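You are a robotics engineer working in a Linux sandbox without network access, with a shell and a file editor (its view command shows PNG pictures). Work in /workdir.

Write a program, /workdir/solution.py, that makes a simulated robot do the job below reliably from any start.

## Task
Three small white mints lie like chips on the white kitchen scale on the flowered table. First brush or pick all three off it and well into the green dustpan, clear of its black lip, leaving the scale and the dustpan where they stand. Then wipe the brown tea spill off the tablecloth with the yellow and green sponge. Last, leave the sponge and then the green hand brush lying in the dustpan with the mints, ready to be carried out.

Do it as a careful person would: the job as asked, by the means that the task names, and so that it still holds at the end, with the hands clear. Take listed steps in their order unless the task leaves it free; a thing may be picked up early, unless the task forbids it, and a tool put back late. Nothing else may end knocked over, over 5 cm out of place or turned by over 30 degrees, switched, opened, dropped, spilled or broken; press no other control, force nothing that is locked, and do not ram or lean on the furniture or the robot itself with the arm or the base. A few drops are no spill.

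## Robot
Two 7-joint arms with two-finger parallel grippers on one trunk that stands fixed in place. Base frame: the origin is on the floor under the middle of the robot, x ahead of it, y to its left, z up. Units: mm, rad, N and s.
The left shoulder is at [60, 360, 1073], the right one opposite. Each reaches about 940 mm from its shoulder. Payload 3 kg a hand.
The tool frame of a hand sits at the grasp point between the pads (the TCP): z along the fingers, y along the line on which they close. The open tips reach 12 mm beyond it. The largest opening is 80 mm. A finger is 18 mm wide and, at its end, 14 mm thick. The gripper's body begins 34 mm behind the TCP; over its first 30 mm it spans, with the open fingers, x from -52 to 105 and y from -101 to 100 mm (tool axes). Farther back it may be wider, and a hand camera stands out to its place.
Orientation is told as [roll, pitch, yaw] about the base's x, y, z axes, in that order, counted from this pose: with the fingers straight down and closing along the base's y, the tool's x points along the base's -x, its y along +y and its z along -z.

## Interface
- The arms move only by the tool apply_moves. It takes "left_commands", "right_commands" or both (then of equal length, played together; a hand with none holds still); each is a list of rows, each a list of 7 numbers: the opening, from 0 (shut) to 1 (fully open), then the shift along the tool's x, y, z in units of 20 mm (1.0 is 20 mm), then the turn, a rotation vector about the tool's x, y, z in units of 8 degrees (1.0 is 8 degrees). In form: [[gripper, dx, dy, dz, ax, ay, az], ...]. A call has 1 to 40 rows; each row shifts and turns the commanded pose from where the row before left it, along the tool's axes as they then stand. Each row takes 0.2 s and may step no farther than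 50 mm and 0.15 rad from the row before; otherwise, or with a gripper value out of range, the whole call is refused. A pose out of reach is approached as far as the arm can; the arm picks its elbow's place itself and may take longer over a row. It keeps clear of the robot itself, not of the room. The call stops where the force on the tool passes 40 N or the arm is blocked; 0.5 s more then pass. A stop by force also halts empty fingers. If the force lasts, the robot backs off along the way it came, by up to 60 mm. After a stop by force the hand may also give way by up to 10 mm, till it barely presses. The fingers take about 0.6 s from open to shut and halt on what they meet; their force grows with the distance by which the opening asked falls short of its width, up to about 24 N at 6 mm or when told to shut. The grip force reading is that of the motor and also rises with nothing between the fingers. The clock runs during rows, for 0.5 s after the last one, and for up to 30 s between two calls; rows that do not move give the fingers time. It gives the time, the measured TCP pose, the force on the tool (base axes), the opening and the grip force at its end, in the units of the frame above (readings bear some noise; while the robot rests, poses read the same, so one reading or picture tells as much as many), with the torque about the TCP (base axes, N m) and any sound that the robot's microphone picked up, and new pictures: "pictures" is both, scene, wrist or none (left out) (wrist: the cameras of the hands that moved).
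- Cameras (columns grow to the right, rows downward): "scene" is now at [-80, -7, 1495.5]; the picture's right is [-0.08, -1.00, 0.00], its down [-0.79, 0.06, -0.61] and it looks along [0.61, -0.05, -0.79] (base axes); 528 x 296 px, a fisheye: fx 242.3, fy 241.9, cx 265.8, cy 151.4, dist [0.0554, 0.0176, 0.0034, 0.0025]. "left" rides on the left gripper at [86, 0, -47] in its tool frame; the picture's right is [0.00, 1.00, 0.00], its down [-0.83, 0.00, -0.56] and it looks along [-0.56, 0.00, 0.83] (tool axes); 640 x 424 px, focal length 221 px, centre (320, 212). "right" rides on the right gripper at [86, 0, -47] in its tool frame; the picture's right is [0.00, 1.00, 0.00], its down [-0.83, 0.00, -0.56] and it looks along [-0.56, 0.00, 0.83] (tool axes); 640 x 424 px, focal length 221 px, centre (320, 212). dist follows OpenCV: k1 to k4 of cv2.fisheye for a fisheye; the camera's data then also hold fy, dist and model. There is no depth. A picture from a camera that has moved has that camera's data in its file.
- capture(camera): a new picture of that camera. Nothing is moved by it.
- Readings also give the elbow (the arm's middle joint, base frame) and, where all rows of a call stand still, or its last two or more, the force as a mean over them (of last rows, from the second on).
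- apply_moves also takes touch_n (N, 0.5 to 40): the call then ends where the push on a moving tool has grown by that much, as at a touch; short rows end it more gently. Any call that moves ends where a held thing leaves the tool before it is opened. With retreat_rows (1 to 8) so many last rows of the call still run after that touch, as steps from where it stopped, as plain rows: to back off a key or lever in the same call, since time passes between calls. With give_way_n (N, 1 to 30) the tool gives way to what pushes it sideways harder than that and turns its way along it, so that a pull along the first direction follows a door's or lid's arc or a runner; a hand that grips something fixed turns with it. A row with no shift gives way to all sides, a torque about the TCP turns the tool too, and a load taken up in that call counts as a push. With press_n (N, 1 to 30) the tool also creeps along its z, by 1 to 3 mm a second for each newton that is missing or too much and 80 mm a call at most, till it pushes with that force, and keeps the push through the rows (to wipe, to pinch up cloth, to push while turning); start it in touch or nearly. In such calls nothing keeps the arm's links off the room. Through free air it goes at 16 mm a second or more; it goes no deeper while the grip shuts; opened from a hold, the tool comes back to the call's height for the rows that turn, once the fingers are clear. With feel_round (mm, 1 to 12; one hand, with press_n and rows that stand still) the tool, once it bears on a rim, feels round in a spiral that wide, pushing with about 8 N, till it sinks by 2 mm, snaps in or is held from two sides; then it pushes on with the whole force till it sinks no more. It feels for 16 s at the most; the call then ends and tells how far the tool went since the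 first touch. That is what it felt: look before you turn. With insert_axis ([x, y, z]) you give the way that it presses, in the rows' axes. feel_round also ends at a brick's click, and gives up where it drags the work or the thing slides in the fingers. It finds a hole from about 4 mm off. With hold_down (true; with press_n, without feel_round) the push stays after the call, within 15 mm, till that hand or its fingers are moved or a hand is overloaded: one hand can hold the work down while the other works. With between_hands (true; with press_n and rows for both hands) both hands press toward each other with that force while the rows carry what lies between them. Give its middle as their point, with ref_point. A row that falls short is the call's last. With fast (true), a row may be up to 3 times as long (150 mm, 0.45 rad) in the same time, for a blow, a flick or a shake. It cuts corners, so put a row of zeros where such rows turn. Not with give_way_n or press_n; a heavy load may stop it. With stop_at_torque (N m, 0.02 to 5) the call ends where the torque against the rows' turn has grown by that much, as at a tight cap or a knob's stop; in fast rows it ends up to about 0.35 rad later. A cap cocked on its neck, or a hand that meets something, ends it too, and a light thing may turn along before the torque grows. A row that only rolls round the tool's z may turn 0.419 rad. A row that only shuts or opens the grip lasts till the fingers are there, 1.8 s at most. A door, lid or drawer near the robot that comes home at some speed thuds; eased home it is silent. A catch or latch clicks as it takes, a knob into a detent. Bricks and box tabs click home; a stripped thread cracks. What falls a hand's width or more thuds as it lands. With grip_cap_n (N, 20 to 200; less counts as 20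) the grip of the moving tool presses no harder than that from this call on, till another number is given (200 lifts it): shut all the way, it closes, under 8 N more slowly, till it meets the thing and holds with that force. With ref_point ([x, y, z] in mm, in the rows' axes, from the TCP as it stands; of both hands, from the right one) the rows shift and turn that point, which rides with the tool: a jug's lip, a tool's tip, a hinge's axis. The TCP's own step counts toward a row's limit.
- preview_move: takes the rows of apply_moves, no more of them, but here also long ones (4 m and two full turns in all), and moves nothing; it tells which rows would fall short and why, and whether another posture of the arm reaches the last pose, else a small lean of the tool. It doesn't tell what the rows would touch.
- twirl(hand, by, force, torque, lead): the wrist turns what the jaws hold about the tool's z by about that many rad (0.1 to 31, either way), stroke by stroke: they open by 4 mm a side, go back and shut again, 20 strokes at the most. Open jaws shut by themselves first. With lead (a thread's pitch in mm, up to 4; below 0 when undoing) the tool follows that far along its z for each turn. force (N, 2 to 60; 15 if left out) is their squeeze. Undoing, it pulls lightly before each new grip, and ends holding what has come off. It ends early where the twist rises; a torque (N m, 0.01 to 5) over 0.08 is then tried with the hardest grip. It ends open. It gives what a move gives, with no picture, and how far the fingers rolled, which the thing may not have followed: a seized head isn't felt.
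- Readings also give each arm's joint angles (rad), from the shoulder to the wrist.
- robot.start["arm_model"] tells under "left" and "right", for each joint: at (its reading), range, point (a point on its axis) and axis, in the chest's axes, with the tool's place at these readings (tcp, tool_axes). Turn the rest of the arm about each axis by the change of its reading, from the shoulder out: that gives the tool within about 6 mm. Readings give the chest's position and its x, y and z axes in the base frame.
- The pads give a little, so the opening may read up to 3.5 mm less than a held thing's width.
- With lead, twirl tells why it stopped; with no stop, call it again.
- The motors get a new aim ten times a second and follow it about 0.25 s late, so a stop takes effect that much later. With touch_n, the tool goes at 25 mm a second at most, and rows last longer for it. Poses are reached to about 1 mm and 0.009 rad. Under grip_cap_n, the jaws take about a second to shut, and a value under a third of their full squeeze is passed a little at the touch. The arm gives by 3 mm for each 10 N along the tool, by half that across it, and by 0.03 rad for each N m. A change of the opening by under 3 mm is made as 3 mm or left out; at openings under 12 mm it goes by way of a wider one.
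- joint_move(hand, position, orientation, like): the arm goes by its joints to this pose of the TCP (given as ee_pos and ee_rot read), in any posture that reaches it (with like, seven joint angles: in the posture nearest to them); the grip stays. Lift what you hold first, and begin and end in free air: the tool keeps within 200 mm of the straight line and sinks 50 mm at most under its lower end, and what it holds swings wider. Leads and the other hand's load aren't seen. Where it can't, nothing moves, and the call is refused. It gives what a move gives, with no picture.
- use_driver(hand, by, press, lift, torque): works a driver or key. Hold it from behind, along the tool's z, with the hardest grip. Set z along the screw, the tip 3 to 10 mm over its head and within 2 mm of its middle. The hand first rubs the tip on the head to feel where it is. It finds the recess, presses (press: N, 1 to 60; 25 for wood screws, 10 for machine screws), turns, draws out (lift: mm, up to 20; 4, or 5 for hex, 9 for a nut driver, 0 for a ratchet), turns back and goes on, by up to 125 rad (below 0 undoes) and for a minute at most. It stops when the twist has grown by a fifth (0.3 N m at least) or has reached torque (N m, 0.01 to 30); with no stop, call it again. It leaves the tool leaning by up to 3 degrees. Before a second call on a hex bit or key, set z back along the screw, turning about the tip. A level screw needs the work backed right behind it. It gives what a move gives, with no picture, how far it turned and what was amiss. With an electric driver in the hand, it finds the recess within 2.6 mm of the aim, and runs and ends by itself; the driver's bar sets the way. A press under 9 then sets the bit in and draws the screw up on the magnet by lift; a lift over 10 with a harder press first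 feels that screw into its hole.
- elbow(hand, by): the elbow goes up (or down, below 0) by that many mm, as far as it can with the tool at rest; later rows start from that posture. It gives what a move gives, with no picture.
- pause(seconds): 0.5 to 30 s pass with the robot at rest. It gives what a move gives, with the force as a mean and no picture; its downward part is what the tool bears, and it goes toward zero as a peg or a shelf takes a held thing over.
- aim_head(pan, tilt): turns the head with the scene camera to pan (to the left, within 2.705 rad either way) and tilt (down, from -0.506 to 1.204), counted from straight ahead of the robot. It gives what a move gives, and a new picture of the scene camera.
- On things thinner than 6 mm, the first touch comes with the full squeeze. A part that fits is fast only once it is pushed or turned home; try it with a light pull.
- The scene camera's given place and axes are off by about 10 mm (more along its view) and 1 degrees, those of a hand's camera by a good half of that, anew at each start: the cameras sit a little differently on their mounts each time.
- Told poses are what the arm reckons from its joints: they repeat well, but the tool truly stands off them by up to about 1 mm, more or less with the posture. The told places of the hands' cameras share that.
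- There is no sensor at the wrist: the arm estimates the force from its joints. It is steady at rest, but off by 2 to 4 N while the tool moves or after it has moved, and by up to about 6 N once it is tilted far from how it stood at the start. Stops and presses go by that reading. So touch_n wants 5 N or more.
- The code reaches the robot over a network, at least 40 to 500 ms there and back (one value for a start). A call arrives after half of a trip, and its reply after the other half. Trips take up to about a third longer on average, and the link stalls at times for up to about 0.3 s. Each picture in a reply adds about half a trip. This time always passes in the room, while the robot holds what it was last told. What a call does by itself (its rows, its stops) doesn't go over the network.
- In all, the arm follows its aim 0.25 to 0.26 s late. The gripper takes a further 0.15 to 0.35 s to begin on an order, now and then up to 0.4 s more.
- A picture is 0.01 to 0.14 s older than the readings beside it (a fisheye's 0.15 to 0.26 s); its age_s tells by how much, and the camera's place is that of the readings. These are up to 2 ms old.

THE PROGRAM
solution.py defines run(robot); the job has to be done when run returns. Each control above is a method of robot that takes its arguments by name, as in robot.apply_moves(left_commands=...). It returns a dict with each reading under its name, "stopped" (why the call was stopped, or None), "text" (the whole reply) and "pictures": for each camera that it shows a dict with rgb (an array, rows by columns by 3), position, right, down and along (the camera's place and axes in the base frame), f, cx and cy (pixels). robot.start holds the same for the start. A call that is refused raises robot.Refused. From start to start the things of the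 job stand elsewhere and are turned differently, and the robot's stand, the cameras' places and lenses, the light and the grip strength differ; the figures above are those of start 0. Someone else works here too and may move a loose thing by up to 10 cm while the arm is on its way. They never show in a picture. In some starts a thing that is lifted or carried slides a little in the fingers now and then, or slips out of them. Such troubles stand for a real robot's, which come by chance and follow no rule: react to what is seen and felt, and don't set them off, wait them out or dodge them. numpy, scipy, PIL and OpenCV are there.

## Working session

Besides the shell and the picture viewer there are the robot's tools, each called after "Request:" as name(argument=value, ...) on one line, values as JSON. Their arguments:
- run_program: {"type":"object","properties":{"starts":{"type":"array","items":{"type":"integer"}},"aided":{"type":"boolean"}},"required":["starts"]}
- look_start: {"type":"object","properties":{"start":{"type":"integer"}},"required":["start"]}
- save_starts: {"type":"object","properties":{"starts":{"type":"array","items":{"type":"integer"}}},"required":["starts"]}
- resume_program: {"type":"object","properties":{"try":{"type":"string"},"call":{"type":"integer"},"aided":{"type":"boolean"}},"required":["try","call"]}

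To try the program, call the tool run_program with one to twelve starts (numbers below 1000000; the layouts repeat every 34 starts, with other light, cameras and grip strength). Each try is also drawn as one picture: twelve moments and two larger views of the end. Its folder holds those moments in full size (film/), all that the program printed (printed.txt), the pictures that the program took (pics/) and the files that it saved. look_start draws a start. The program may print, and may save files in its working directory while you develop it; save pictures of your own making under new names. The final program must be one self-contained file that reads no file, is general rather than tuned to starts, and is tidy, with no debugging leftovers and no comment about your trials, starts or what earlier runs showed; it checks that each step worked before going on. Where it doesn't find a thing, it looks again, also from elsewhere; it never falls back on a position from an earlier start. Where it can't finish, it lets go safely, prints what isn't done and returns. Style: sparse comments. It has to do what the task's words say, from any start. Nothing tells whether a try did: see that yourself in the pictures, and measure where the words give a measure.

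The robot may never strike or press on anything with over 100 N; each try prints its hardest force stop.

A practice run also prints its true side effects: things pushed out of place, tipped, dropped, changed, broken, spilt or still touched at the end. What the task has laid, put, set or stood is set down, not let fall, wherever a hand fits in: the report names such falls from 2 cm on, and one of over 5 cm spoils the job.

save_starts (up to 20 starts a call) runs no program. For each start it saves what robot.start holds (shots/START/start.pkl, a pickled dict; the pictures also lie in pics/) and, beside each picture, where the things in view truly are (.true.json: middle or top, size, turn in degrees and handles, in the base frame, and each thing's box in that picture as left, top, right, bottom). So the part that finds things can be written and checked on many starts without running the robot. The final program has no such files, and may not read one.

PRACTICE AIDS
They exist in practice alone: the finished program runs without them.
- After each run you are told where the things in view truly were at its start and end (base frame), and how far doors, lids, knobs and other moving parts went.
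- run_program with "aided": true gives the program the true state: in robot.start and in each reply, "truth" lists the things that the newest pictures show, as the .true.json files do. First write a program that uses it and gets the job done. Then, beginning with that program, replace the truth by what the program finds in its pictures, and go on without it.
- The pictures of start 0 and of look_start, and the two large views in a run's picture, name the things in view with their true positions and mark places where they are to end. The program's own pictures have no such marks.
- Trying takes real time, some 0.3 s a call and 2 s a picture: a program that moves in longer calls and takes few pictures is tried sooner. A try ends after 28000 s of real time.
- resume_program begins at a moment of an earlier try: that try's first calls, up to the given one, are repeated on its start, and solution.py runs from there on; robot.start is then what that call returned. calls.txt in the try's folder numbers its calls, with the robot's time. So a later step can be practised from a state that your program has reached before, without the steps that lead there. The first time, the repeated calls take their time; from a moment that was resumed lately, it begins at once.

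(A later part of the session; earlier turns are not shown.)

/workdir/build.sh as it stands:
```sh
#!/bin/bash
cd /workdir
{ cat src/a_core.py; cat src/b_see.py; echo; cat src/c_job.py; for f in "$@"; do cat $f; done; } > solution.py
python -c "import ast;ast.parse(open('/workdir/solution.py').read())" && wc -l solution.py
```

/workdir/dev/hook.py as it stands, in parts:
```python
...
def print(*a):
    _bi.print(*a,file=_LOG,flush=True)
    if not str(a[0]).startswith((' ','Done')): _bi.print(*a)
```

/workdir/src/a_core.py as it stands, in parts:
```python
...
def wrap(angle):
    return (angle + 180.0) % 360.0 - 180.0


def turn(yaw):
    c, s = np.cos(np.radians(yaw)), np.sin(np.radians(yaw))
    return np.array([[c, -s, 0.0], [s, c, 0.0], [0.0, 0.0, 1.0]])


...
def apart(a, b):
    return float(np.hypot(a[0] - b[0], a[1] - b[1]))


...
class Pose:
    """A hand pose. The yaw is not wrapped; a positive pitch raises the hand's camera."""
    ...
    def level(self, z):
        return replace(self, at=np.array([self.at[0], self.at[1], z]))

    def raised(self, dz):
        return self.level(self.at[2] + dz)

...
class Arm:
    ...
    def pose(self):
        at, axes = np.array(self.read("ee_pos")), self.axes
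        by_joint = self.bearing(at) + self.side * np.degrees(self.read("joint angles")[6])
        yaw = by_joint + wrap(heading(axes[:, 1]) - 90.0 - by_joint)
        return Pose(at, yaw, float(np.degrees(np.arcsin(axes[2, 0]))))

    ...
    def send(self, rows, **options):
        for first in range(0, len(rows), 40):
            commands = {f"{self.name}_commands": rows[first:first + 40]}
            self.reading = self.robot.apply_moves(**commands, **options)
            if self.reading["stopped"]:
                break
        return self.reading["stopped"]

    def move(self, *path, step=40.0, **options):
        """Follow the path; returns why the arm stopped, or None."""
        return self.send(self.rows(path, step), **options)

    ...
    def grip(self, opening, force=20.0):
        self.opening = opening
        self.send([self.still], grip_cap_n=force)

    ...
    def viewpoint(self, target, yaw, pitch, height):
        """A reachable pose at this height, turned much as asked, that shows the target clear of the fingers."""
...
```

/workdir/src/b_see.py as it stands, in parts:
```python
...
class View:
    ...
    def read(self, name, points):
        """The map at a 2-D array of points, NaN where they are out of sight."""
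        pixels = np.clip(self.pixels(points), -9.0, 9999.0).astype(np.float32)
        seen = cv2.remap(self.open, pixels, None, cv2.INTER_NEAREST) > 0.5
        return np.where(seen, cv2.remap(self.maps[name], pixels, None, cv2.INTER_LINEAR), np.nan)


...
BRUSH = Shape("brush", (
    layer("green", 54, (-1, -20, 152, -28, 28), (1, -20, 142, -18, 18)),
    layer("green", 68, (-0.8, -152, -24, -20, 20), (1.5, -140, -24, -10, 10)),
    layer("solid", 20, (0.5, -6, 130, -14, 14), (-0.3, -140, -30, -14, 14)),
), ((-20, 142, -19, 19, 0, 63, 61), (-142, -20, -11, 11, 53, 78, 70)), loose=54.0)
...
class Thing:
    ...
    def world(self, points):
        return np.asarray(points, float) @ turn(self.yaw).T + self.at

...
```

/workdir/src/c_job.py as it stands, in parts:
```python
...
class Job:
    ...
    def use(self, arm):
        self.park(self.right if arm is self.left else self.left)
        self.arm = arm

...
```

```bash
cd /workdir && cat > dev/e5.py <<'E'

def run(robot):
    L=open('log.txt','w')
    job=Job(robot); arm=job.right; job.use(arm)
    def mints():
        r=robot.capture(camera='right'); return [t for t in r['truth'] if t['name']=='mint'],r
    sc=[t for t in robot.start['truth'] if t['name']=='kitchen scale'][0]['centre']
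    arm.move(arm.viewpoint(np.array(sc,float),0.,20.,950.))
    M,_=mints(); M.sort(key=lambda t:np.hypot(t['centre'][0]-sc[0],t['centre'][1]-sc[1]))
    at=np.array(M[0]['centre'],float)
    for dz,op,off in [(1.2,0,0),(0.0,0,0),(2.2,0,0),(-1,0,0),(1.2,12.2,0),(1.2,0,3),(0.0,0,3),(2.2,12.2,0),(3.0,0,0)]:
        arm.opening=36.
        g=Pose(np.array([at[0]+off,at[1],768+12+dz]),0.)
        arm.move(g.raised(30)); arm.move(g,step=6.)
        z0=arm.pose.at[2]; F=arm.read('wrist_force')
        arm.grip(op); gs=[arm.gap]; gf=arm.read('grip_force')
        arm.move(g.raised(14),step=24.); gs.append(arm.gap)
        for k in range(3):
            arm.move(replace(g.raised(14),at=g.raised(14).at+(0,60,0),yaw=40.),g.raised(50),g.raised(14),step=24.); gs.append(arm.gap)
        M,r=mints(); m=min(M,key=lambda t:np.linalg.norm(np.array(t['centre'])-arm.pose.at)) if M else None
        cv2.imwrite(f'g_{dz}_{op}_{off}.png',r['pictures']['right']['rgb'][230:424,220:420,::-1])
        print(dz,op,off,'z %.1f'%z0,F[2],'gf',gf,gs,m and ((np.array(m['centre'])-arm.pose.at).round(1).tolist(),m.get('tilt')),file=L,flush=True)
        arm.move(g.raised(2),step=6.); arm.grip(30.); arm.move(g.raised(60))
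        M,_=mints(); at=np.array(min(M,key=lambda t:np.linalg.norm(np.array(t['centre'])-at))['centre'],float)
E
./build.sh dev/e5.py
```

```text
982 solution.py
```

Request:
run_program(starts=[11,7,18,2], aided=true)

```text
start 11: the program ran to its end; ended at 239 s after 111 calls; force stops 0; side effects: sponge was laid on the spill, not wiped over it; picture: runs/010_start11/film.png
truly, at the start (base frame, mm): mint middle [537.0, -103.0, 771.0], turned 87.0 degrees; dustpan middle [600.0, 242.0, 782.0], turned 90.0 degrees; mint middle [621.0, -217.0, 771.0], turned 173.0 degrees; mint middle [616.0, -154.0, 771.0], turned 28.0 degrees; sponge middle [543.0, 4.0, 766.0]; hand brush middle [800.0, 110.0, 789.0], turned 90.0 degrees; kitchen scale middle [620.0, -160.0, 759.0], turned 90.0 degrees; kitchen scale tare button middle [706.0, -105.0, 769.0], slid to -0.0 (shut 0.0, open 2.0)
truly, at the end (base frame, mm): mint middle [537.0, -103.0, 771.0], turned 87.0 degrees; dustpan middle [600.0, 242.0, 782.0], turned 90.0 degrees; mint middle [621.0, -217.0, 771.0], turned 173.0 degrees; mint middle [616.0, -148.0, 771.0], turned 28.0 degrees; sponge middle [543.0, 4.0, 766.0]; hand brush middle [800.0, 110.0, 789.0], turned 90.0 degrees; kitchen scale middle [620.0, -159.0, 759.0], turned 90.0 degrees; kitchen scale tare button middle [706.0, -104.0, 769.0], slid to -0.0 (shut 0.0, open 2.0); single paper bucket middle [903.0, -141.0, 824.0], turned 101.0 degrees; plastic bag middle [834.0, -365.0, 760.0]; packing sleeve middle [798.0, -550.0, 845.0]; paper bucket middle [798.0, -550.0, 824.0], turned 105.0 degrees; paper bucket middle [798.0, -550.0, 832.0], turned 30.0 degrees; paper bucket middle [798.0, -550.0, 840.0], turned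 90.0 degrees
truly, parts that move: kitchen scale tare button slides from 0 (shut) to 2 (open) mm: -0 at the start, -0 to -0 on the way, -0 at the end

start 7: the program ran to its end; ended at 238 s after 111 calls; force stops 0; side effects: sponge was laid on the spill, not wiped over it; mint was let fall 4 cm into its place; picture: runs/010_start7/film.png
truly, at the start (base frame, mm): mint middle [545.0, -282.0, 771.0], turned 114.0 degrees; dustpan middle [550.0, 142.0, 782.0], turned 90.0 degrees; mint middle [482.0, -228.0, 771.0], turned -99.0 degrees; mint middle [625.0, -227.0, 771.0], turned 123.0 degrees; sponge middle [470.0, -80.0, 766.0]; hand brush middle [750.0, 10.0, 789.0], turned 90.0 degrees; kitchen scale middle [570.0, -260.0, 759.0], turned 90.0 degrees; kitchen scale tare button middle [656.0, -205.0, 769.0], slid to -0.0 (shut 0.0, open 2.0); single paper bucket middle [853.0, -241.0, 824.0], turned 101.0 degrees; marker pen middle [800.0, 190.0, 759.0], turned 102.0 degrees; plastic bag middle [784.0, -465.0, 760.0]; tied handle middle [772.0, 415.0, 836.0]; paper bucket middle [748.0, -650.0, 840.0], turned 90.0 degrees; paper bucket middle [748.0, -650.0, 832.0], turned 30.0 degrees; paper bucket middle [748.0, -650.0, 824.0], turned 105.0 degrees; packing sleeve middle [748.0, -650.0, 845.0]
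truly, at the end (base frame, mm): mint middle [556.0, -54.0, 756.0], turned -38.0 degrees; dustpan middle [550.0, 142.0, 782.0], turned 90.0 degrees; mint middle [482.0, -228.0, 771.0], turned -99.0 degrees; mint middle [625.0, -227.0, 771.0], turned 123.0 degrees; sponge middle [470.0, -80.0, 766.0]; hand brush middle [750.0, 10.0, 789.0], turned 90.0 degrees; kitchen scale middle [570.0, -260.0, 759.0], turned 90.0 degrees; kitchen scale tare button middle [656.0, -205.0, 769.0], slid to -0.0 (shut 0.0, open 2.0); single paper bucket middle [853.0, -241.0, 824.0], turned 101.0 degrees; plastic bag middle [784.0, -465.0, 760.0]
truly, parts that move: kitchen scale tare button slides from 0 (shut) to 2 (open) mm: -0 at the start, -0 to -0 on the way, -0 at the end

start 18: the program ran to its end; ended at 221 s after 111 calls; force stops 0; side effects: sponge was laid on the spill, not wiped over it; picture: runs/010_start18/film.png
truly, at the start (base frame, mm): mint middle [565.0, -309.0, 771.0], turned 69.0 degrees; dustpan middle [550.0, 142.0, 782.0], turned 90.0 degrees; mint middle [610.0, -257.0, 771.0], turned -39.0 degrees; mint middle [570.0, -270.0, 771.0], turned 12.0 degrees; sponge middle [516.0, -104.0, 766.0]; hand brush middle [750.0, 10.0, 789.0], turned 90.0 degrees; marker pen middle [800.0, 190.0, 759.0], turned 102.0 degrees; kitchen scale middle [570.0, -260.0, 759.0], turned 90.0 degrees; tied handle middle [772.0, 415.0, 836.0]; finished bucket middle [770.0, 415.0, 825.0], turned 160.0 degrees; kitchen scale tare button middle [656.0, -205.0, 769.0], slid to -0.0 (shut 0.0, open 2.0)
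truly, at the end (base frame, mm): mint middle [565.0, -320.0, 771.0], turned -60.0 degrees; dustpan middle [550.0, 142.0, 782.0], turned 90.0 degrees; mint middle [610.0, -257.0, 771.0], turned -39.0 degrees; mint middle [569.0, -244.0, 771.0], turned 30.0 degrees; sponge middle [516.0, -104.0, 766.0]; hand brush middle [750.0, 10.0, 789.0], turned 90.0 degrees; kitchen scale middle [570.0, -260.0, 759.0], turned 90.0 degrees; kitchen scale tare button middle [656.0, -205.0, 769.0], slid to -0.0 (shut 0.0, open 2.0); single paper bucket middle [853.0, -241.0, 824.0], turned 101.0 degrees; plastic bag middle [784.0, -465.0, 760.0]; packing sleeve middle [748.0, -650.0, 845.0]; paper bucket middle [748.0, -650.0, 824.0], turned 105.0 degrees; paper bucket middle [748.0, -650.0, 832.0], turned 30.0 degrees; paper bucket middle [748.0, -650.0, 840.0], turned 90.0 degrees
truly, parts that move: kitchen scale tare button slides from 0 (shut) to 2 (open) mm: -0 at the start, -0 to -0 on the way, -0 at the end

start 2: the program ran to its end; ended at 242 s after 111 calls; force stops 1, the hardest at 40 N; side effects: sponge was laid on the spill, not wiped over it; picture: runs/010_start2/film.png
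truly, at the start (base frame, mm): mint middle [477.0, -151.0, 771.0], turned 64.0 degrees; dustpan middle [550.0, 242.0, 782.0], turned 90.0 degrees; mint middle [555.0, -230.0, 771.0], turned -167.0 degrees; mint middle [605.0, -172.0, 771.0], turned 28.0 degrees; sponge middle [506.0, 13.0, 766.0]; hand brush middle [750.0, 110.0, 789.0], turned 90.0 degrees; kitchen scale middle [570.0, -160.0, 759.0], turned 90.0 degrees; kitchen scale tare button middle [656.0, -105.0, 769.0], slid to -0.0 (shut 0.0, open 2.0); single paper bucket middle [853.0, -141.0, 824.0], turned 101.0 degrees; plastic bag middle [784.0, -365.0, 760.0]; marker pen middle [800.0, 290.0, 759.0], turned 102.0 degrees; paper bucket middle [748.0, -550.0, 840.0], turned 90.0 degrees; paper bucket middle [748.0, -550.0, 832.0], turned 30.0 degrees; paper bucket middle [748.0, -550.0, 824.0], turned 105.0 degrees; packing sleeve middle [748.0, -550.0, 845.0]; tied handle middle [772.0, 515.0, 836.0]
truly, at the end (base frame, mm): mint middle [477.0, -151.0, 771.0], turned 64.0 degrees; dustpan middle [550.0, 242.0, 782.0], turned 90.0 degrees; mint middle [555.0, -230.0, 771.0], turned -167.0 degrees; mint middle [600.0, -180.0, 771.0], turned 26.0 degrees; sponge middle [506.0, 13.0, 766.0]; hand brush middle [750.0, 110.0, 789.0], turned 90.0 degrees; kitchen scale middle [570.0, -160.0, 759.0], turned 90.0 degrees; kitchen scale tare button middle [656.0, -104.0, 769.0], slid to -0.0 (shut 0.0, open 2.0); single paper bucket middle [853.0, -141.0, 824.0], turned 101.0 degrees; plastic bag middle [784.0, -365.0, 760.0]; packing sleeve middle [748.0, -550.0, 845.0]; paper bucket middle [748.0, -550.0, 824.0], turned 105.0 degrees; paper bucket middle [748.0, -550.0, 832.0], turned 30.0 degrees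; paper bucket middle [748.0, -550.0, 840.0], turned 90.0 degrees
truly, parts that move: kitchen scale tare button slides from 0 (shut) to 2 (open) mm: -0 at the start, -0 to -0 on the way, -0 at the end
```

```bash
cd /workdir && tail -n 20 runs/010*/log.txt
```

```text
==> runs/010_start11/log.txt <==
1.2 0 0 z 780.8 -0.5 gf 17.9 [10.8, 10.8, 10.8, 10.8, 10.8] ([-0.5, 0.5, -9.8], 0)
0.0 0 0 z 780.3 0.4 gf 16.5 [10.8, 10.8, 10.8, 10.8, 10.8] ([-0.8, 0.2, -11.4], 1)
2.2 0 0 z 782.1 0.3 gf 15.9 [10.5, 10.5, 10.5, 10.5, 10.5] ([0.9, -0.1, -10.5], 1)
-1 0 0 z 780.3 2.6 gf 16.6 [10.5, 10.8, 10.8, 10.8, 10.8] ([0.8, -0.1, -9.4], 0)
1.2 12.2 0 z 781.3 0.0 gf 1.5 [12.2, 12.2, 12.2, 12.2, 12.2] ([-0.8, 0.0, -10.7], 0)
1.2 0 3 z 781.0 0.6 gf 16.6 [10.5, 10.5, 10.5, 10.5, 10.5] ([-3.8, 0.2, -10.3], 1)
0.0 0 3 z 780.6 -0.1 gf 18.1 [10.5, 10.5, 10.5, 10.5, 10.5] ([-3.6, 0.3, -8.7], 0)
2.2 12.2 0 z 782.8 0.3 gf 1.3 [11.9, 11.9, 11.9, 11.9, 11.9] ([0.4, -0.4, -12.0], 1)
3.0 0 0 z 782.5 -0.4 gf 16.6 [10.5, 10.5, 10.5, 10.5, 10.5] ([-1.2, 0.2, -10.9], 0)

==> runs/010_start18/log.txt <==
1.2 0 0 z 782.0 1.1 gf 17.1 [10.9, 10.7, 10.6, 10.4, 10.4] ([1.1, -0.4, -13.1], 1)
0.0 0 0 z 780.9 3.5 gf 16.8 [10.7, 10.7, 10.6, 10.6, 10.6] ([0.5, -0.4, -9.8], 0)
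2.2 0 0 z 782.4 1.9 gf 18.3 [10.6, 10.6, 10.6, 10.6, 10.6] ([-1.1, -0.5, -11.1], 0)
-1 0 0 z 780.5 3.7 gf 17.7 [10.6, 10.6, 10.9, 10.9, 10.6] ([-1.1, 0.2, -10.0], 8)
1.2 12.2 0 z 781.9 0.1 gf 0.3 [12.6, 12.6, 12.6, 12.6, 12.6] ([-0.6, 0.1, -10.7], 1)
1.2 0 3 z 781.4 0.0 gf 18.0 [10.6, 10.6, 10.6, 10.6, 10.6] ([-2.7, -0.6, -11.2], 2)
0.0 0 3 z 784.8 10.1 gf 18.2 [10.6, 10.6, 10.6, 10.6, 10.6] ([-5.0, -0.3, -11.4], 11)
2.2 12.2 0 z 789.3 20.5 gf 0.5 [12.5, 12.5, 12.5, 12.5, 12.5] ([1.1, 26.3, -25.1], 0)
3.0 0 0 z 783.1 2.1 gf 17.3 [10.4, 10.2, 10.2, 10.2, 10.2] ([-0.2, -0.6, -11.9], 0)

==> runs/010_start2/log.txt <==
1.2 0 0 z 780.7 1.1 gf 15.9 [11.1, 10.8, 10.8, 10.8, 10.8] ([-0.9, -0.9, -9.8], 0)
0.0 0 0 z 781.1 1.9 gf 16.4 [10.8, 10.8, 10.8, 10.8, 10.8] ([-0.6, -1.0, -9.6], 0)
2.2 0 0 z 782.1 0.7 gf 16.7 [10.8, 10.8, 10.8, 10.8, 10.8] ([-0.3, -0.4, -11.1], 0)
-1 0 0 z 780.9 2.8 gf 16.5 [10.8, 10.8, 10.8, 10.8, 10.8] ([-0.8, -0.8, -10.2], 0)
1.2 12.2 0 z 780.9 0.0 gf 1.4 [12.4, 12.4, 12.4, 12.4, 12.4] ([-0.8, -0.8, -10.2], 0)
1.2 0 3 z 781.8 1.3 gf 16.9 [10.8, 10.8, 10.8, 10.8, 10.8] ([-2.8, -1.1, -11.4], 0)
0.0 0 3 z 780.8 -0.9 gf 17.4 [10.8, 10.5, 10.5, 10.5, 10.5] ([-3.1, -0.5, -9.8], 0)
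2.2 12.2 0 z 782.4 0.5 gf 0.1 [12.7, 12.7, 12.7, 12.7, 12.7] ([0.4, -2.9, -25.6], 0)
3.0 0 0 z 782.9 0.6 gf 16.8 [10.5, 10.5, 10.5, 10.5, 10.5] ([-0.5, -1.1, -11.9], 0)

==> runs/010_start7/log.txt <==
1.2 0 0 z 781.0 0.9 gf 16.6 [10.5, 10.5, 10.9, 10.9, 10.9] ([0.1, -0.4, -10.3], 0)
0.0 0 0 z 780.0 1.5 gf 16.1 [10.9, 10.9, 10.5, 10.5, 10.5] ([0.0, -0.2, -8.7], 0)
2.2 0 0 z 781.7 0.8 gf 16.7 [10.5, 10.5, 10.5, 10.5, 0.0] ([-4.6, 23.1, -49.5], 0)
-1 0 0 z 780.2 3.3 gf 16.9 [10.5, 10.5, 0.0, 0.0, 0.0] ([-1.2, 25.5, -22.0], 0)
1.2 12.2 0 z 781.7 0.2 gf 0.4 [12.2, 12.2, 12.2, 12.2, 12.2] ([-0.8, 0.2, -10.9], 1)
1.2 0 3 z 781.5 1.1 gf 16.3 [10.9, 10.9, 10.9, 10.5, 10.5] ([-3.2, 0.0, -12.7], 0)
0.0 0 3 z 780.0 -0.1 gf 15.9 [10.9, 10.9, 10.5, 10.5, 10.5] ([-3.0, -0.3, -8.9], 0)
2.2 12.2 0 z 782.4 0.8 gf 1.9 [12.2, 12.2, 12.2, 12.2, 12.2] ([-0.1, -0.1, -11.5], 0)
3.0 0 0 z 782.8 -0.1 gf 17.4 [10.5, 10.5, 10.5, 10.5, 0.0] ([-52.4, -34.6, -56.9], 0)
```

```bash
cd /workdir && cat > dev/e6.py <<'E'

def run(robot):
    L=open('log.txt','w')
    job=Job(robot); arm=job.right; job.use(arm)
    def see(name):
        r=robot.capture(camera=arm.name); return [t for t in r['truth'] if t['name']==name]
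    def rel(name):
        M=see(name)
        if not M: return None
        m=min(M,key=lambda t:np.linalg.norm(np.array(t['centre'])-arm.pose.at))
        return (np.array(m['centre'])-arm.pose.at).round(0).astype(int).tolist(),m.get('yaw'),m.get('tilt'),arm.gap
    sc=[t for t in robot.start['truth'] if t['name']=='kitchen scale'][0]['centre']
    for op in (0,11.4,0,11.4,0,11.4):
        arm.move(arm.viewpoint(np.array(sc,float),0.,20.,950.))
        M=see('mint'); M.sort(key=lambda t:np.hypot(t['centre'][0]-sc[0],t['centre'][1]-sc[1]))
        at=np.array(M[0]['centre'],float)
        if at[2]<769: break
        arm.opening=30.
        g=Pose(np.array([at[0],at[1],768+12+0.7]),90.)
        arm.move(g.raised(30)); arm.move(g,step=6.)
        arm.grip(op); gf=arm.read('grip_force')
        arm.move(g.raised(14),step=24.); out=[rel('mint')]
        for k in range(3):
            arm.move(replace(g.raised(14),at=g.raised(14).at+(0,60,0),yaw=50.),g.raised(40),g.raised(14),step=24.); out.append(rel('mint'))
        print('mint',op,'gf',gf,out,file=L,flush=True)
        arm.move(g.raised(2),step=6.); arm.grip(30.); arm.move(g.raised(60))
    arm=job.left; job.use(arm); arm.opening=80.
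    br=[t for t in robot.start['truth'] if t['name']=='hand brush'][0]
    b=Thing(BRUSH,np.array([*br['centre'][:2],750.]),br['yaw'])
    g=Pose(b.world((35,0,53)),wrap(2*b.yaw)/2 if wrap(2*b.yaw)/2<80 else -90.)
    g=replace(g,yaw=-90.)
    arm.opening=62.; arm.move(g.raised(100)); arm.move(g,step=10.); arm.grip(0,40.); arm.move(g.raised(20)); out=[rel('hand brush')]
    for k in range(12):
        arm.move(replace(g.raised(60),at=g.raised(60).at+(-60,0,0),yaw=-70.),g.raised(60),g.raised(20),step=24.); out.append(rel('hand brush'))
        if arm.gap<5: break
    print('brush',*out,sep='\n   ',file=L,flush=True)
E
./build.sh dev/e6.py
```

```text
994 solution.py
```

Request:
run_program(starts=[7,41,45,1,12,14], aided=true)

```text
start 7: the program ran to its end; ended at 262 s after 127 calls; force stops 0; side effects: hand brush is still touched; sponge was laid on the spill, not wiped over it; picture: runs/011_start7/film.png
truly, at the start (base frame, mm): mint middle [545.0, -282.0, 771.0], turned 114.0 degrees; dustpan middle [550.0, 142.0, 782.0], turned 90.0 degrees; mint middle [482.0, -228.0, 771.0], turned -99.0 degrees; mint middle [625.0, -227.0, 771.0], turned 123.0 degrees; sponge middle [470.0, -80.0, 766.0]; hand brush middle [750.0, 10.0, 789.0], turned 90.0 degrees; kitchen scale middle [570.0, -260.0, 759.0], turned 90.0 degrees; kitchen scale tare button middle [656.0, -205.0, 769.0], slid to -0.0 (shut 0.0, open 2.0); single paper bucket middle [853.0, -241.0, 824.0], turned 101.0 degrees; marker pen middle [800.0, 190.0, 759.0], turned 102.0 degrees; plastic bag middle [784.0, -465.0, 760.0]; tied handle middle [772.0, 415.0, 836.0]; paper bucket middle [748.0, -650.0, 840.0], turned 90.0 degrees; paper bucket middle [748.0, -650.0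, 832.0], turned 30.0 degrees; paper bucket middle [748.0, -650.0, 824.0], turned 105.0 degrees; packing sleeve middle [748.0, -650.0, 845.0]
truly, at the end (base frame, mm): mint middle [546.0, -280.0, 771.0], turned 115.0 degrees; dustpan middle [550.0, 142.0, 782.0], turned 90.0 degrees; mint middle [484.0, -228.0, 771.0], turned -99.0 degrees; mint middle [627.0, -227.0, 771.0], turned 123.0 degrees; sponge middle [470.0, -80.0, 766.0]; hand brush middle [750.0, 9.0, 809.0], turned 90.0 degrees; marker pen middle [800.0, 190.0, 759.0], turned 102.0 degrees; long loose string middle [928.0, 28.0, 760.0]; long loose string middle [926.0, 106.0, 766.0]; long loose string middle [937.0, 124.0, 762.0]; long loose string middle [955.0, 26.0, 765.0]; kitchen scale tare button middle [659.0, -204.0, 769.0], slid to -0.0 (shut 0.0, open 2.0); single paper bucket middle [853.0, -241.0, 824.0], turned 101.0 degrees; string offcut middle [1049.0, 10.0, 791.0]; bundle string middle [1086.0, -34.0, 777.0]; bundle string middle [1089.0, -31.0, 779.0]
truly, parts that move: kitchen scale tare button slides from 0 (shut) to 2 (open) mm: -0 at the start, -0 to -0 on the way, -0 at the end

start 41: the program ran to its end; ended at 246 s after 127 calls; force stops 0; side effects: hand brush is still touched; sponge was laid on the spill, not wiped over it; picture: runs/011_start41/film.png
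truly, at the start (base frame, mm): mint middle [545.0, -282.0, 771.0], turned 114.0 degrees; dustpan middle [550.0, 142.0, 782.0], turned 90.0 degrees; mint middle [482.0, -228.0, 771.0], turned -99.0 degrees; mint middle [625.0, -227.0, 771.0], turned 123.0 degrees; sponge middle [470.0, -80.0, 766.0]; hand brush middle [750.0, 9.0, 789.0], turned 90.0 degrees; kitchen scale middle [570.0, -260.0, 759.0], turned 90.0 degrees; kitchen scale tare button middle [656.0, -205.0, 769.0], slid to -0.0 (shut 0.0, open 2.0); single paper bucket middle [853.0, -242.0, 824.0], turned 100.0 degrees; plastic bag middle [784.0, -466.0, 760.0]; paper bucket middle [748.0, -650.0, 840.0], turned 90.0 degrees; paper bucket middle [748.0, -650.0, 832.0], turned 30.0 degrees; paper bucket middle [748.0, -650.0, 824.0], turned 105.0 degrees; packing sleeve middle [748.0, -650.0, 845.0]; marker pen middle [800.0, 190.0, 759.0], turned 102.0 degrees
truly, at the end (base frame, mm): mint middle [552.0, -279.0, 771.0], turned 118.0 degrees; dustpan middle [550.0, 142.0, 782.0], turned 90.0 degrees; mint middle [483.0, -228.0, 771.0], turned -99.0 degrees; mint middle [626.0, -227.0, 771.0], turned 123.0 degrees; sponge middle [470.0, -80.0, 766.0]; hand brush middle [749.0, 7.0, 808.0], turned 90.0 degrees; marker pen middle [800.0, 190.0, 759.0], turned 102.0 degrees; long loose string middle [928.0, 28.0, 760.0]; long loose string middle [926.0, 106.0, 766.0]; long loose string middle [938.0, 124.0, 762.0]; long loose string middle [955.0, 26.0, 765.0]; kitchen scale tare button middle [656.0, -205.0, 769.0], slid to -0.0 (shut 0.0, open 2.0); single paper bucket middle [853.0, -242.0, 824.0], turned 100.0 degrees; bundle string middle [1091.0, -34.0, 779.0]; string heap middle [1096.0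, 112.0, 773.0]; long loose string middle [1098.0, 114.0, 803.0]
truly, parts that move: kitchen scale tare button slides from 0 (shut) to 2 (open) mm: -0 at the start, -0 to -0 on the way, -0 at the end

start 45: the program ran to its end; ended at 229 s after 127 calls; force stops 0; side effects: hand brush is still touched; sponge was laid on the spill, not wiped over it; picture: runs/011_start45/film.png
truly, at the start (base frame, mm): mint middle [537.0, -103.0, 771.0], turned 87.0 degrees; dustpan middle [600.0, 242.0, 782.0], turned 90.0 degrees; mint middle [621.0, -217.0, 771.0], turned 173.0 degrees; mint middle [616.0, -154.0, 771.0], turned 28.0 degrees; sponge middle [543.0, 4.0, 766.0]; hand brush middle [800.0, 110.0, 789.0], turned 90.0 degrees; kitchen scale middle [620.0, -160.0, 759.0], turned 90.0 degrees; marker pen middle [850.0, 290.0, 759.0], turned 102.0 degrees; tied handle middle [822.0, 515.0, 836.0]; kitchen scale tare button middle [706.0, -105.0, 769.0], slid to -0.0 (shut 0.0, open 2.0); finished bucket middle [820.0, 515.0, 825.0], turned 160.0 degrees
truly, at the end (base frame, mm): mint middle [539.0, -103.0, 771.0], turned 87.0 degrees; dustpan middle [600.0, 242.0, 782.0], turned 90.0 degrees; mint middle [623.0, -217.0, 771.0], turned 173.0 degrees; sponge middle [543.0, 4.0, 766.0]; hand brush middle [800.0, 109.0, 809.0], turned 90.0 degrees; marker pen middle [850.0, 290.0, 759.0], turned 102.0 degrees; long loose string middle [978.0, 128.0, 760.0]; long loose string middle [976.0, 206.0, 766.0]; long loose string middle [987.0, 224.0, 762.0]; long loose string middle [1005.0, 126.0, 765.0]; kitchen scale tare button middle [708.0, -105.0, 769.0], slid to -0.0 (shut 0.0, open 2.0); single paper bucket middle [903.0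, -141.0, 824.0], turned 101.0 degrees; bundle string middle [1136.0, 66.0, 777.0]; bundle string middle [1139.0, 69.0, 779.0]; bundle string middle [1141.0, 71.0, 779.0]; bundle string middle [1140.0, 68.0, 777.0]
truly, parts that move: kitchen scale tare button slides from 0 (shut) to 2 (open) mm: -0 at the start, -0 to -0 on the way, -0 at the end

start 1: the program ran to its end; ended at 232 s after 127 calls; force stops 0; side effects: hand brush is still touched; sponge was laid on the spill, not wiped over it; picture: runs/011_start1/film.png
truly, at the start (base frame, mm): mint middle [506.0, -288.0, 771.0], turned -46.0 degrees; dustpan middle [550.0, 192.0, 782.0], turned 90.0 degrees; mint middle [481.0, -175.0, 771.0], turned -128.0 degrees; mint middle [553.0, -135.0, 771.0], turned 148.0 degrees; sponge middle [491.0, -46.0, 766.0]; hand brush middle [750.0, 59.0, 789.0], turned 90.0 degrees; kitchen scale middle [570.0, -210.0, 759.0], turned 90.0 degrees; tied handle middle [772.0, 464.0, 836.0]; marker pen middle [800.0, 240.0, 759.0], turned 102.0 degrees; finished bucket middle [770.0, 465.0, 825.0], turned 160.0 degrees; kitchen scale tare button middle [656.0, -155.0, 769.0], slid to -0.0 (shut 0.0, open 2.0); single paper bucket middle [853.0, -192.0, 824.0], turned 100.0 degrees; plastic bag middle [784.0, -416.0, 760.0]; paper bucket middle [748.0, -600.0, 840.0], turned 90.0 degrees; paper bucket middle [748.0, -600.0, 832.0], turned 30.0 degrees; paper bucket middle [748.0, -600.0, 824.0], turned 105.0 degrees
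truly, at the end (base frame, mm): mint middle [506.0, -288.0, 771.0], turned -46.0 degrees; dustpan middle [550.0, 192.0, 782.0], turned 90.0 degrees; mint middle [481.0, -175.0, 771.0], turned -128.0 degrees; mint middle [506.0, -156.0, 771.0], turned 150.0 degrees; sponge middle [492.0, -44.0, 766.0]; hand brush middle [750.0, 60.0, 809.0], turned 90.0 degrees; marker pen middle [800.0, 240.0, 759.0], turned 102.0 degrees; long loose string middle [928.0, 78.0, 760.0]; long loose string middle [926.0, 156.0, 766.0]; long loose string middle [938.0, 174.0, 762.0]; long loose string middle [955.0, 76.0, 765.0]; kitchen scale tare button middle [656.0, -155.0, 769.0], slid to -0.0 (shut 0.0, open 2.0); single paper bucket middle [853.0, -192.0, 824.0], turned 100.0 degrees; string offcut middle [1049.0, 60.0, 791.0]; bundle string middle [1086.0, 16.0, 777.0]; bundle string middle [1089.0, 18.0, 779.0]
truly, parts that move: kitchen scale tare button slides from 0 (shut) to 2 (open) mm: -0 at the start, -0 to -0 on the way, -0 at the end

start 12: the program ran to its end; ended at 250 s after 127 calls; force stops 0; side effects: hand brush is still touched; sponge was laid on the spill, not wiped over it; picture: runs/011_start12/film.png
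truly, at the start (base frame, mm): mint middle [557.0, -202.0, 771.0], turned -140.0 degrees; dustpan middle [550.0, 192.0, 782.0], turned 90.0 degrees; mint middle [475.0, -284.0, 771.0], turned -68.0 degrees; mint middle [607.0, -212.0, 771.0], turned -73.0 degrees; sponge middle [505.0, -60.0, 766.0]; hand brush middle [730.0, 194.0, 789.0], turned -85.0 degrees; kitchen scale middle [570.0, -210.0, 759.0], turned 90.0 degrees; marker pen middle [800.0, 240.0, 759.0], turned 102.0 degrees; kitchen scale tare button middle [656.0, -155.0, 769.0], slid to -0.0 (shut 0.0, open 2.0); tied handle middle [772.0, 465.0, 836.0]; long loose string middle [926.0, 156.0, 766.0]; finished bucket middle [770.0, 465.0, 825.0], turned 160.0 degrees; long loose string middle [937.0, 174.0, 762.0]; long loose string middle [928.0, 78.0, 760.0]; single paper bucket middle [853.0, -191.0, 824.0], turned 101.0 degrees; plastic bag middle [784.0, -415.0, 760.0]
truly, at the end (base frame, mm): mint middle [555.0, -200.0, 771.0], turned -138.0 degrees; dustpan middle [550.0, 192.0, 782.0], turned 90.0 degrees; mint middle [476.0, -284.0, 771.0], turned -68.0 degrees; mint middle [608.0, -212.0, 771.0], turned -73.0 degrees; sponge middle [505.0, -60.0, 766.0]; hand brush middle [732.0, 193.0, 810.0], turned -89.0 degrees; marker pen middle [800.0, 240.0, 759.0], turned 102.0 degrees; long loose string middle [926.0, 156.0, 766.0]; long loose string middle [937.0, 174.0, 762.0]; long loose string middle [928.0, 78.0, 760.0]; long loose string middle [955.0, 76.0, 765.0]; long loose string middle [941.0, 290.0, 759.0]; finished bucket middle [770.0, 465.0, 825.0], turned 160.0 degrees; long loose string middle [1009.0, 302.0, 764.0]; kitchen scale tare button middle [659.0, -155.0, 769.0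], slid to -0.0 (shut 0.0, open 2.0); single paper bucket middle [853.0, -191.0, 824.0], turned 101.0 degrees
truly, parts that move: kitchen scale tare button slides from 0 (shut) to 2 (open) mm: -0 at the start, -0 to -0 on the way, -0 at the end

start 14: the program ran to its end; ended at 243 s after 127 calls; force stops 0; side effects: hand brush is still touched; sponge was laid on the spill, not wiped over it; picture: runs/011_start14/film.png
truly, at the start (base frame, mm): mint middle [478.0, -145.0, 771.0], turned -93.0 degrees; dustpan middle [550.0, 192.0, 782.0], turned 90.0 degrees; mint middle [499.0, -288.0, 771.0], turned 147.0 degrees; mint middle [501.0, -260.0, 771.0], turned -2.0 degrees; sponge middle [446.0, -32.0, 766.0]; hand brush middle [750.0, 60.0, 789.0], turned 90.0 degrees; paper bucket middle [748.0, -600.0, 840.0], turned 90.0 degrees; paper bucket middle [748.0, -600.0, 832.0], turned 30.0 degrees; paper bucket middle [748.0, -600.0, 824.0], turned 105.0 degrees; packing sleeve middle [748.0, -600.0, 845.0]; kitchen scale middle [570.0, -210.0, 759.0], turned 90.0 degrees; marker pen middle [800.0, 240.0, 759.0], turned 102.0 degrees; plastic bag middle [784.0, -415.0, 760.0]; kitchen scale tare button middle [656.0, -155.0, 769.0], slid to -0.0 (shut 0.0, open 2.0); single paper bucket middle [853.0, -191.0, 824.0], turned 101.0 degrees
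truly, at the end (base frame, mm): mint middle [480.0, -145.0, 771.0], turned -93.0 degrees; dustpan middle [550.0, 192.0, 782.0], turned 90.0 degrees; mint middle [501.0, -288.0, 771.0], turned 148.0 degrees; mint middle [502.0, -260.0, 771.0], turned -8.0 degrees; sponge middle [446.0, -32.0, 766.0]; hand brush middle [751.0, 61.0, 809.0], turned 90.0 degrees; marker pen middle [800.0, 240.0, 759.0], turned 102.0 degrees; long loose string middle [928.0, 78.0, 760.0]; long loose string middle [926.0, 156.0, 766.0]; long loose string middle [937.0, 174.0, 762.0]; long loose string middle [955.0, 76.0, 765.0]; kitchen scale tare button middle [658.0, -154.0, 769.0], slid to -0.0 (shut 0.0, open 2.0); single paper bucket middle [853.0, -191.0, 824.0], turned 101.0 degrees; bundle string middle [1086.0, 16.0, 777.0]; bundle string middle [1089.0, 19.0, 779.0]; bundle string middle [1091.0, 17.0, 779.0]
truly, parts that move: kitchen scale tare button slides from 0 (shut) to 2 (open) mm: -0 at the start, -0 to -0 on the way, -0 at the end
```

```bash
cd /workdir && for r in runs/011*; do echo $r; tr -d '\n' < $r/log.txt | sed 's/mint/\nmint/g; s/brush/\nbrush/; s/  */ /g; s/, /,/g'; echo; done
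```

```text
runs/011_start1

mint 0 gf 20.8 [([-46,-22,-24],148.0,0,0.0),([-47,-22,-23],148.0,0,0.0),([-47,-22,-24],148.0,0,0.0),([-47,-22,-24],148.0,0,0.0)]
mint 11.4 gf 23.1 [([-1,0,-10],149.0,0,10.1),([0,0,-9],148.0,0,10.1),([0,0,-10],149.0,0,10.1),([0,0,-10],149.0,0,10.1)]
mint 0 gf 19.0 [([-1,0,-10],149.0,0,10.1),([-1,0,-9],149.0,0,10.1),([0,0,-10],149.0,0,10.1),([-1,0,-10],149.0,0,10.1)]
mint 11.4 gf 1.7 [([0,-1,-10],149.0,0,11.8),([0,-1,-10],148.0,0,11.8),([0,-1,-10],149.0,0,11.8),([-1,-1,-10],149.0,0,11.8)]
mint 0 gf 18.2 [([0,0,-10],149.0,0,10.1),([-1,1,-10],149.0,0,10.1),([-1,1,-10],149.0,0,10.1),([0,0,-9],149.0,0,10.1)]
mint 11.4 gf 2.1 [([0,0,-9],149.0,0,11.8),([0,0,-10],150.0,1,11.8),([0,0,-10],149.0,0,11.8),([0,0,-9],150.0,0,11.8)]
brush ([0,-34,-15],90.0,1,36.1) ([0,-34,-14],90.0,0,36.1) ([-1,-34,-14],90.0,0,36.1) ([1,-34,-14],90.0,1,36.1) ([0,-34,-14],90.0,0,36.1) ([0,-34,-14],90.0,0,36.1) ([0,-34,-14],90.0,0,36.1) ([0,-34,-15],90.0,0,36.1) ([0,-34,-14],90.0,0,36.1) ([0,-34,-15],90.0,0,36.1) ([0,-35,-15],90.0,1,36.1) ([0,-34,-15],90.0,0,36.1) ([0,-34,-14],90.0,0,36.1)
runs/011_start12

mint 0 gf 15.9 [([0,0,-9],-140.0,0,10.4),([0,0,-10],-140.0,0,10.4),([0,0,-10],-140.0,0,10.4),([0,0,-9],-140.0,0,10.4)]
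mint 11.4 gf 6.6 [([-1,1,-23],-140.0,0,11.0),([-1,-1,-24],-140.0,0,11.0),([-1,0,-24],-140.0,0,11.0),([-1,0,-23],-140.0,0,11.0)]
mint 0 gf 17.2 [([0,1,-10],-140.0,0,10.2),([0,1,-10],-140.0,0,10.2),([0,1,-10],-140.0,0,10.2),([0,1,-9],-140.0,0,10.2)]
mint 11.4 gf 5.7 [([-1,-1,-24],-140.0,0,11.6),([-1,-1,-23],-140.0,0,11.6),([-1,-1,-24],-140.0,0,11.6),([-1,-1,-23],-140.0,0,11.6)]
mint 0 gf 17.0 [([0,0,-10],-138.0,0,9.0),([-1,0,-9],-138.0,0,9.0),([0,0,-9],-138.0,0,9.0),([0,0,-9],-138.0,0,9.0)]
mint 11.4 gf 0.1 [([0,0,-24],-138.0,0,11.0),([1,0,-24],-138.0,0,11.0),([-1,0,-24],-138.0,0,11.0),([0,-1,-23],-138.0,0,11.0)]
brush ([-2,34,-14],-86.0,0,37.0) ([-2,35,-14],-87.0,1,36.6) ([-2,34,-14],-88.0,1,36.4) ([0,34,-14],-88.0,1,36.2) ([-1,34,-14],-89.0,1,36.2) ([-1,34,-14],-88.0,1,36.2) ([-1,35,-13],-89.0,1,36.2) ([-1,34,-14],-88.0,1,36.2) ([0,34,-13],-89.0,1,36.2) ([0,34,-14],-89.0,1,36.2) ([0,34,-14],-89.0,1,36.2) ([-1,34,-14],-88.0,1,36.2) ([-1,34,-14],-89.0,1,36.2)
runs/011_start14

mint 0 gf 21.8 [([0,0,-9],-2.0,0,10.2),([-1,0,-9],-2.0,0,10.2),([-1,0,-9],-9.0,0,10.6),([0,0,-9],-9.0,0,10.6)]
mint 11.4 gf 19.8 [([-1,0,-10],-9.0,0,10.6),([-1,0,-10],-9.0,1,10.6),([-1,0,-10],-9.0,0,10.6),([-1,0,-10],-9.0,0,10.6)]
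mint 0 gf 21.9 [([-1,-1,-10],-9.0,1,10.6),([-1,0,-12],-9.0,1,10.2),([-1,0,-13],-9.0,1,10.2),([-1,0,-14],-8.0,1,10.2)]
mint 11.4 gf 2.2 [([-1,0,-10],-9.0,1,12.2),([-1,0,-9],-8.0,0,12.2),([-1,-1,-9],-8.0,1,12.2),([-1,0,-9],-8.0,0,12.2)]
mint 0 gf 22.0 [([-1,-1,-10],-8.0,1,10.6),([-1,-1,-12],-8.0,0,10.2),([-1,0,-11],-8.0,0,10.2),([0,-1,-11],-8.0,1,10.2)]
mint 11.4 gf 1.8 [([-1,0,-10],-8.0,1,12.2),([-1,0,-9],-8.0,0,12.2),([-1,-1,-9],-8.0,0,12.2),([-1,0,-10],-8.0,0,12.2)]
brush ([0,-35,-14],90.0,1,35.8) ([0,-34,-14],90.0,0,35.8) ([0,-34,-14],90.0,1,35.8) ([0,-34,-14],90.0,0,35.8) ([1,-35,-14],90.0,0,35.8) ([0,-35,-14],90.0,0,35.8) ([0,-35,-14],90.0,0,35.8) ([0,-35,-14],90.0,0,35.8) ([0,-35,-14],90.0,0,35.8) ([0,-35,-14],90.0,0,35.8) ([0,-35,-14],90.0,0,35.8) ([0,-34,-13],90.0,0,35.8) ([-1,-34,-15],90.0,0,35.8)
runs/011_start41

mint 0 gf 20.3 [([0,0,-10],114.0,0,10.7),([0,0,-9],115.0,0,10.8),([0,0,-10],114.0,0,10.8),([0,0,-9],115.0,0,10.8)]
mint 11.4 gf 0.2 [([0,0,-24],115.0,0,15.8),([0,0,-23],115.0,0,11.8),([0,0,-24],115.0,0,11.8),([0,-1,-23],115.0,0,11.8)]
mint 0 gf 18.4 [([0,0,-10],115.0,1,10.8),([0,0,-10],115.0,0,10.8),([-1,0,-10],114.0,0,10.8),([0,0,-12],115.0,0,10.6)]
mint 11.4 gf 0.1 [([0,0,-23],115.0,0,11.6),([0,0,-24],115.0,0,11.6),([0,0,-23],115.0,0,11.6),([0,0,-24],115.0,0,11.6)]
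mint 0 gf 18.5 [([0,0,-10],116.0,0,10.9),([-1,0,-10],116.0,0,10.9),([-1,1,-10],116.0,0,10.9),([-1,0,-10],116.0,0,10.9)]
mint 11.4 gf 40.6 [([0,1,-9],117.0,0,9.2),([0,1,-10],117.0,1,9.2),([0,0,-10],117.0,0,9.2),([0,1,-10],117.0,0,9.2)]
brush ([0,-36,-14],90.0,0,36.0) ([0,-36,-15],90.0,1,36.0) ([0,-37,-14],90.0,0,36.0) ([0,-36,-14],90.0,0,36.0) ([1,-37,-14],90.0,0,36.0) ([0,-37,-14],90.0,0,36.0) ([0,-36,-14],90.0,1,36.0) ([0,-36,-14],90.0,0,36.0) ([0,-36,-14],90.0,0,36.0) ([0,-37,-14],90.0,0,36.0) ([0,-36,-14],90.0,0,36.0) ([-1,-37,-14],90.0,0,36.0) ([0,-37,-15],90.0,0,36.0)
runs/011_start45

mint 0 gf 18.2 [([0,0,-10],28.0,0,10.8),([0,0,-10],28.0,0,10.8),([0,0,-10],29.0,0,10.8),([0,0,-9],28.0,0,10.8)]
mint 11.4 gf 24.7 [([0,0,-10],28.0,0,9.9),([-1,0,-10],29.0,1,9.9),([0,0,-10],28.0,0,9.9),([0,1,-11],28.0,1,9.9)]
mint 0 gf 16.9 [([1,0,-9],28.0,1,9.9),([0,0,-9],28.0,0,9.9),([0,-1,-9],28.0,0,9.9),([0,0,-9],28.0,0,9.9)]
mint 11.4 gf 1.9 [([0,-1,-9],28.0,0,11.4),([0,-1,-10],28.0,0,11.4),([0,-1,-10],28.0,0,11.4),([0,-1,-10],28.0,0,11.4)]
mint 0 gf 17.2 [([0,0,-9],28.0,1,9.9),([0,0,-10],28.0,0,9.9),([0,0,-10],28.0,0,9.9),([0,0,-10],28.0,0,9.9)]
mint 11.4 gf 1.3 [([0,0,-10],27.0,0,11.7),([-1,0,-10],27.0,1,11.7),([0,0,-10],27.0,0,11.7),([0,0,-10],27.0,0,11.7)]
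brush ([0,-36,-15],90.0,1,36.0) ([0,-36,-15],90.0,0,36.0) ([0,-35,-14],90.0,0,36.0) ([0,-36,-14],90.0,0,36.0) ([0,-35,-15],90.0,0,36.0) ([0,-36,-14],90.0,0,36.0) ([0,-36,-14],90.0,0,36.0) ([0,-36,-15],90.0,0,36.0) ([0,-36,-14],90.0,0,36.0) ([0,-36,-15],90.0,1,36.0) ([0,-36,-15],90.0,0,36.0) ([0,-36,-15],90.0,0,36.0) ([0,-36,-15],90.0,0,36.0)
runs/011_start7

mint 0 gf 15.8 [([0,0,-9],115.0,0,10.5),([1,0,-10],115.0,0,10.5),([0,0,-11],115.0,0,10.5),([0,1,-10],115.0,0,10.5)]
mint 11.4 gf 25.5 [([0,-1,-10],114.0,1,9.2),([0,0,-10],114.0,0,9.2),([0,-1,-10],114.0,0,9.2),([0,0,-10],114.0,0,9.2)]
mint 0 gf 19.4 [([0,0,-10],115.0,0,9.5),([0,0,-9],115.0,1,9.5),([0,0,-9],115.0,0,9.5),([1,0,-10],115.0,1,9.5)]
mint 11.4 gf 0.0 [([1,0,-10],114.0,0,11.6),([1,0,-10],114.0,0,11.6),([1,0,-10],115.0,0,11.6),([0,0,-10],115.0,0,11.6)]
mint 0 gf 19.8 [([0,0,-9],115.0,0,9.5),([0,0,-9],115.0,0,9.5),([0,0,-9],115.0,1,9.5),([0,0,-9],116.0,0,9.5)]
mint 11.4 gf 0.0 [([0,0,-24],116.0,0,11.6),([0,0,-23],116.0,0,11.6),([0,0,-24],116.0,0,11.6),([0,0,-23],116.0,0,11.6)]
brush ([0,-36,-14],90.0,1,36.0) ([0,-35,-14],90.0,0,36.0) ([-1,-36,-14],90.0,0,36.0) ([0,-36,-15],90.0,0,36.0) ([0,-36,-14],90.0,0,36.0) ([0,-37,-14],90.0,0,36.0) ([0,-36,-14],90.0,0,36.0) ([0,-36,-14],90.0,0,36.0) ([0,-36,-13],90.0,0,36.0) ([0,-36,-13],90.0,0,36.0) ([0,-37,-14],90.0,0,36.0) ([0,-36,-15],90.0,0,36.0) ([0,-36,-14],90.0,0,36.0)
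```

```bash
cd /workdir && cat > dev/e7.py <<'E'

def run(robot):
    L=open('log.txt','w')
    job=Job(robot); arm=job.right; job.use(arm)
    def see():
        r=robot.capture(camera=arm.name); return [np.array(t['centre'],float) for t in r['truth'] if t['name']=='mint']
    sc=np.array([t for t in robot.start['truth'] if t['name']=='kitchen scale'][0]['centre'],float)
    arm.move(arm.viewpoint(sc,0.,20.,950.)); M=see()
    k=np.argmax([min(apart(a,b) for b in M if b is not a)-0.5*apart(a,sc) for a in M]); home=at=M[k]
    rng=np.random.default_rng(int(sc[0]+sc[1]+1000))
    cells=list(itertools.product((0.0,1.5),(0,4),('still','slow','fast','spin')))*3
    for dz,off,mode in [cells[i] for i in rng.permutation(len(cells))]:
        arm.opening=28.; yaw=float(rng.uniform(20,70))
        g=Pose(np.array([at[0],at[1],780+dz])+turn(yaw)@(off,0,0),yaw)
        arm.move(g.raised(12)); arm.move(g,step=4.); z0=arm.pose.at[2]
        arm.grip(0.); gf=arm.read('grip_force'); g0=arm.gap
        h=Pose(np.array([home[0],home[1],792.]),yaw); d=(sc-home)*(1,1,0); d=d/np.linalg.norm(d)*70
        far=replace(h,at=h.at+d)
        if mode=='still': arm.move(h); arm.send([arm.still]*40)
        if mode=='slow': arm.move(h,far,h,far,h,step=8.)
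        if mode=='fast': arm.move(h,*[far,h]*7,step=45.)
        if mode=='spin': arm.move(h,*[replace(h,yaw=yaw+60),h]*2)
        M=see(); m=min(M,key=lambda c:np.linalg.norm(c-arm.pose.at)) if M else np.zeros(3)
        print(dz,off,mode,'%.1f'%z0,gf,g0,arm.gap,'%.1f'%(m[2]-arm.pose.at[2]),file=L,flush=True)
        arm.move(h.level(782.),step=6.); arm.grip(28.); arm.move(h.level(830.))
        M=see()
        if not M: break
        at=min(M,key=lambda c:apart(c,home))
        if at[2]<769 or at[2]>772: break
E
./build.sh dev/e7.py
```

```text
987 solution.py
```

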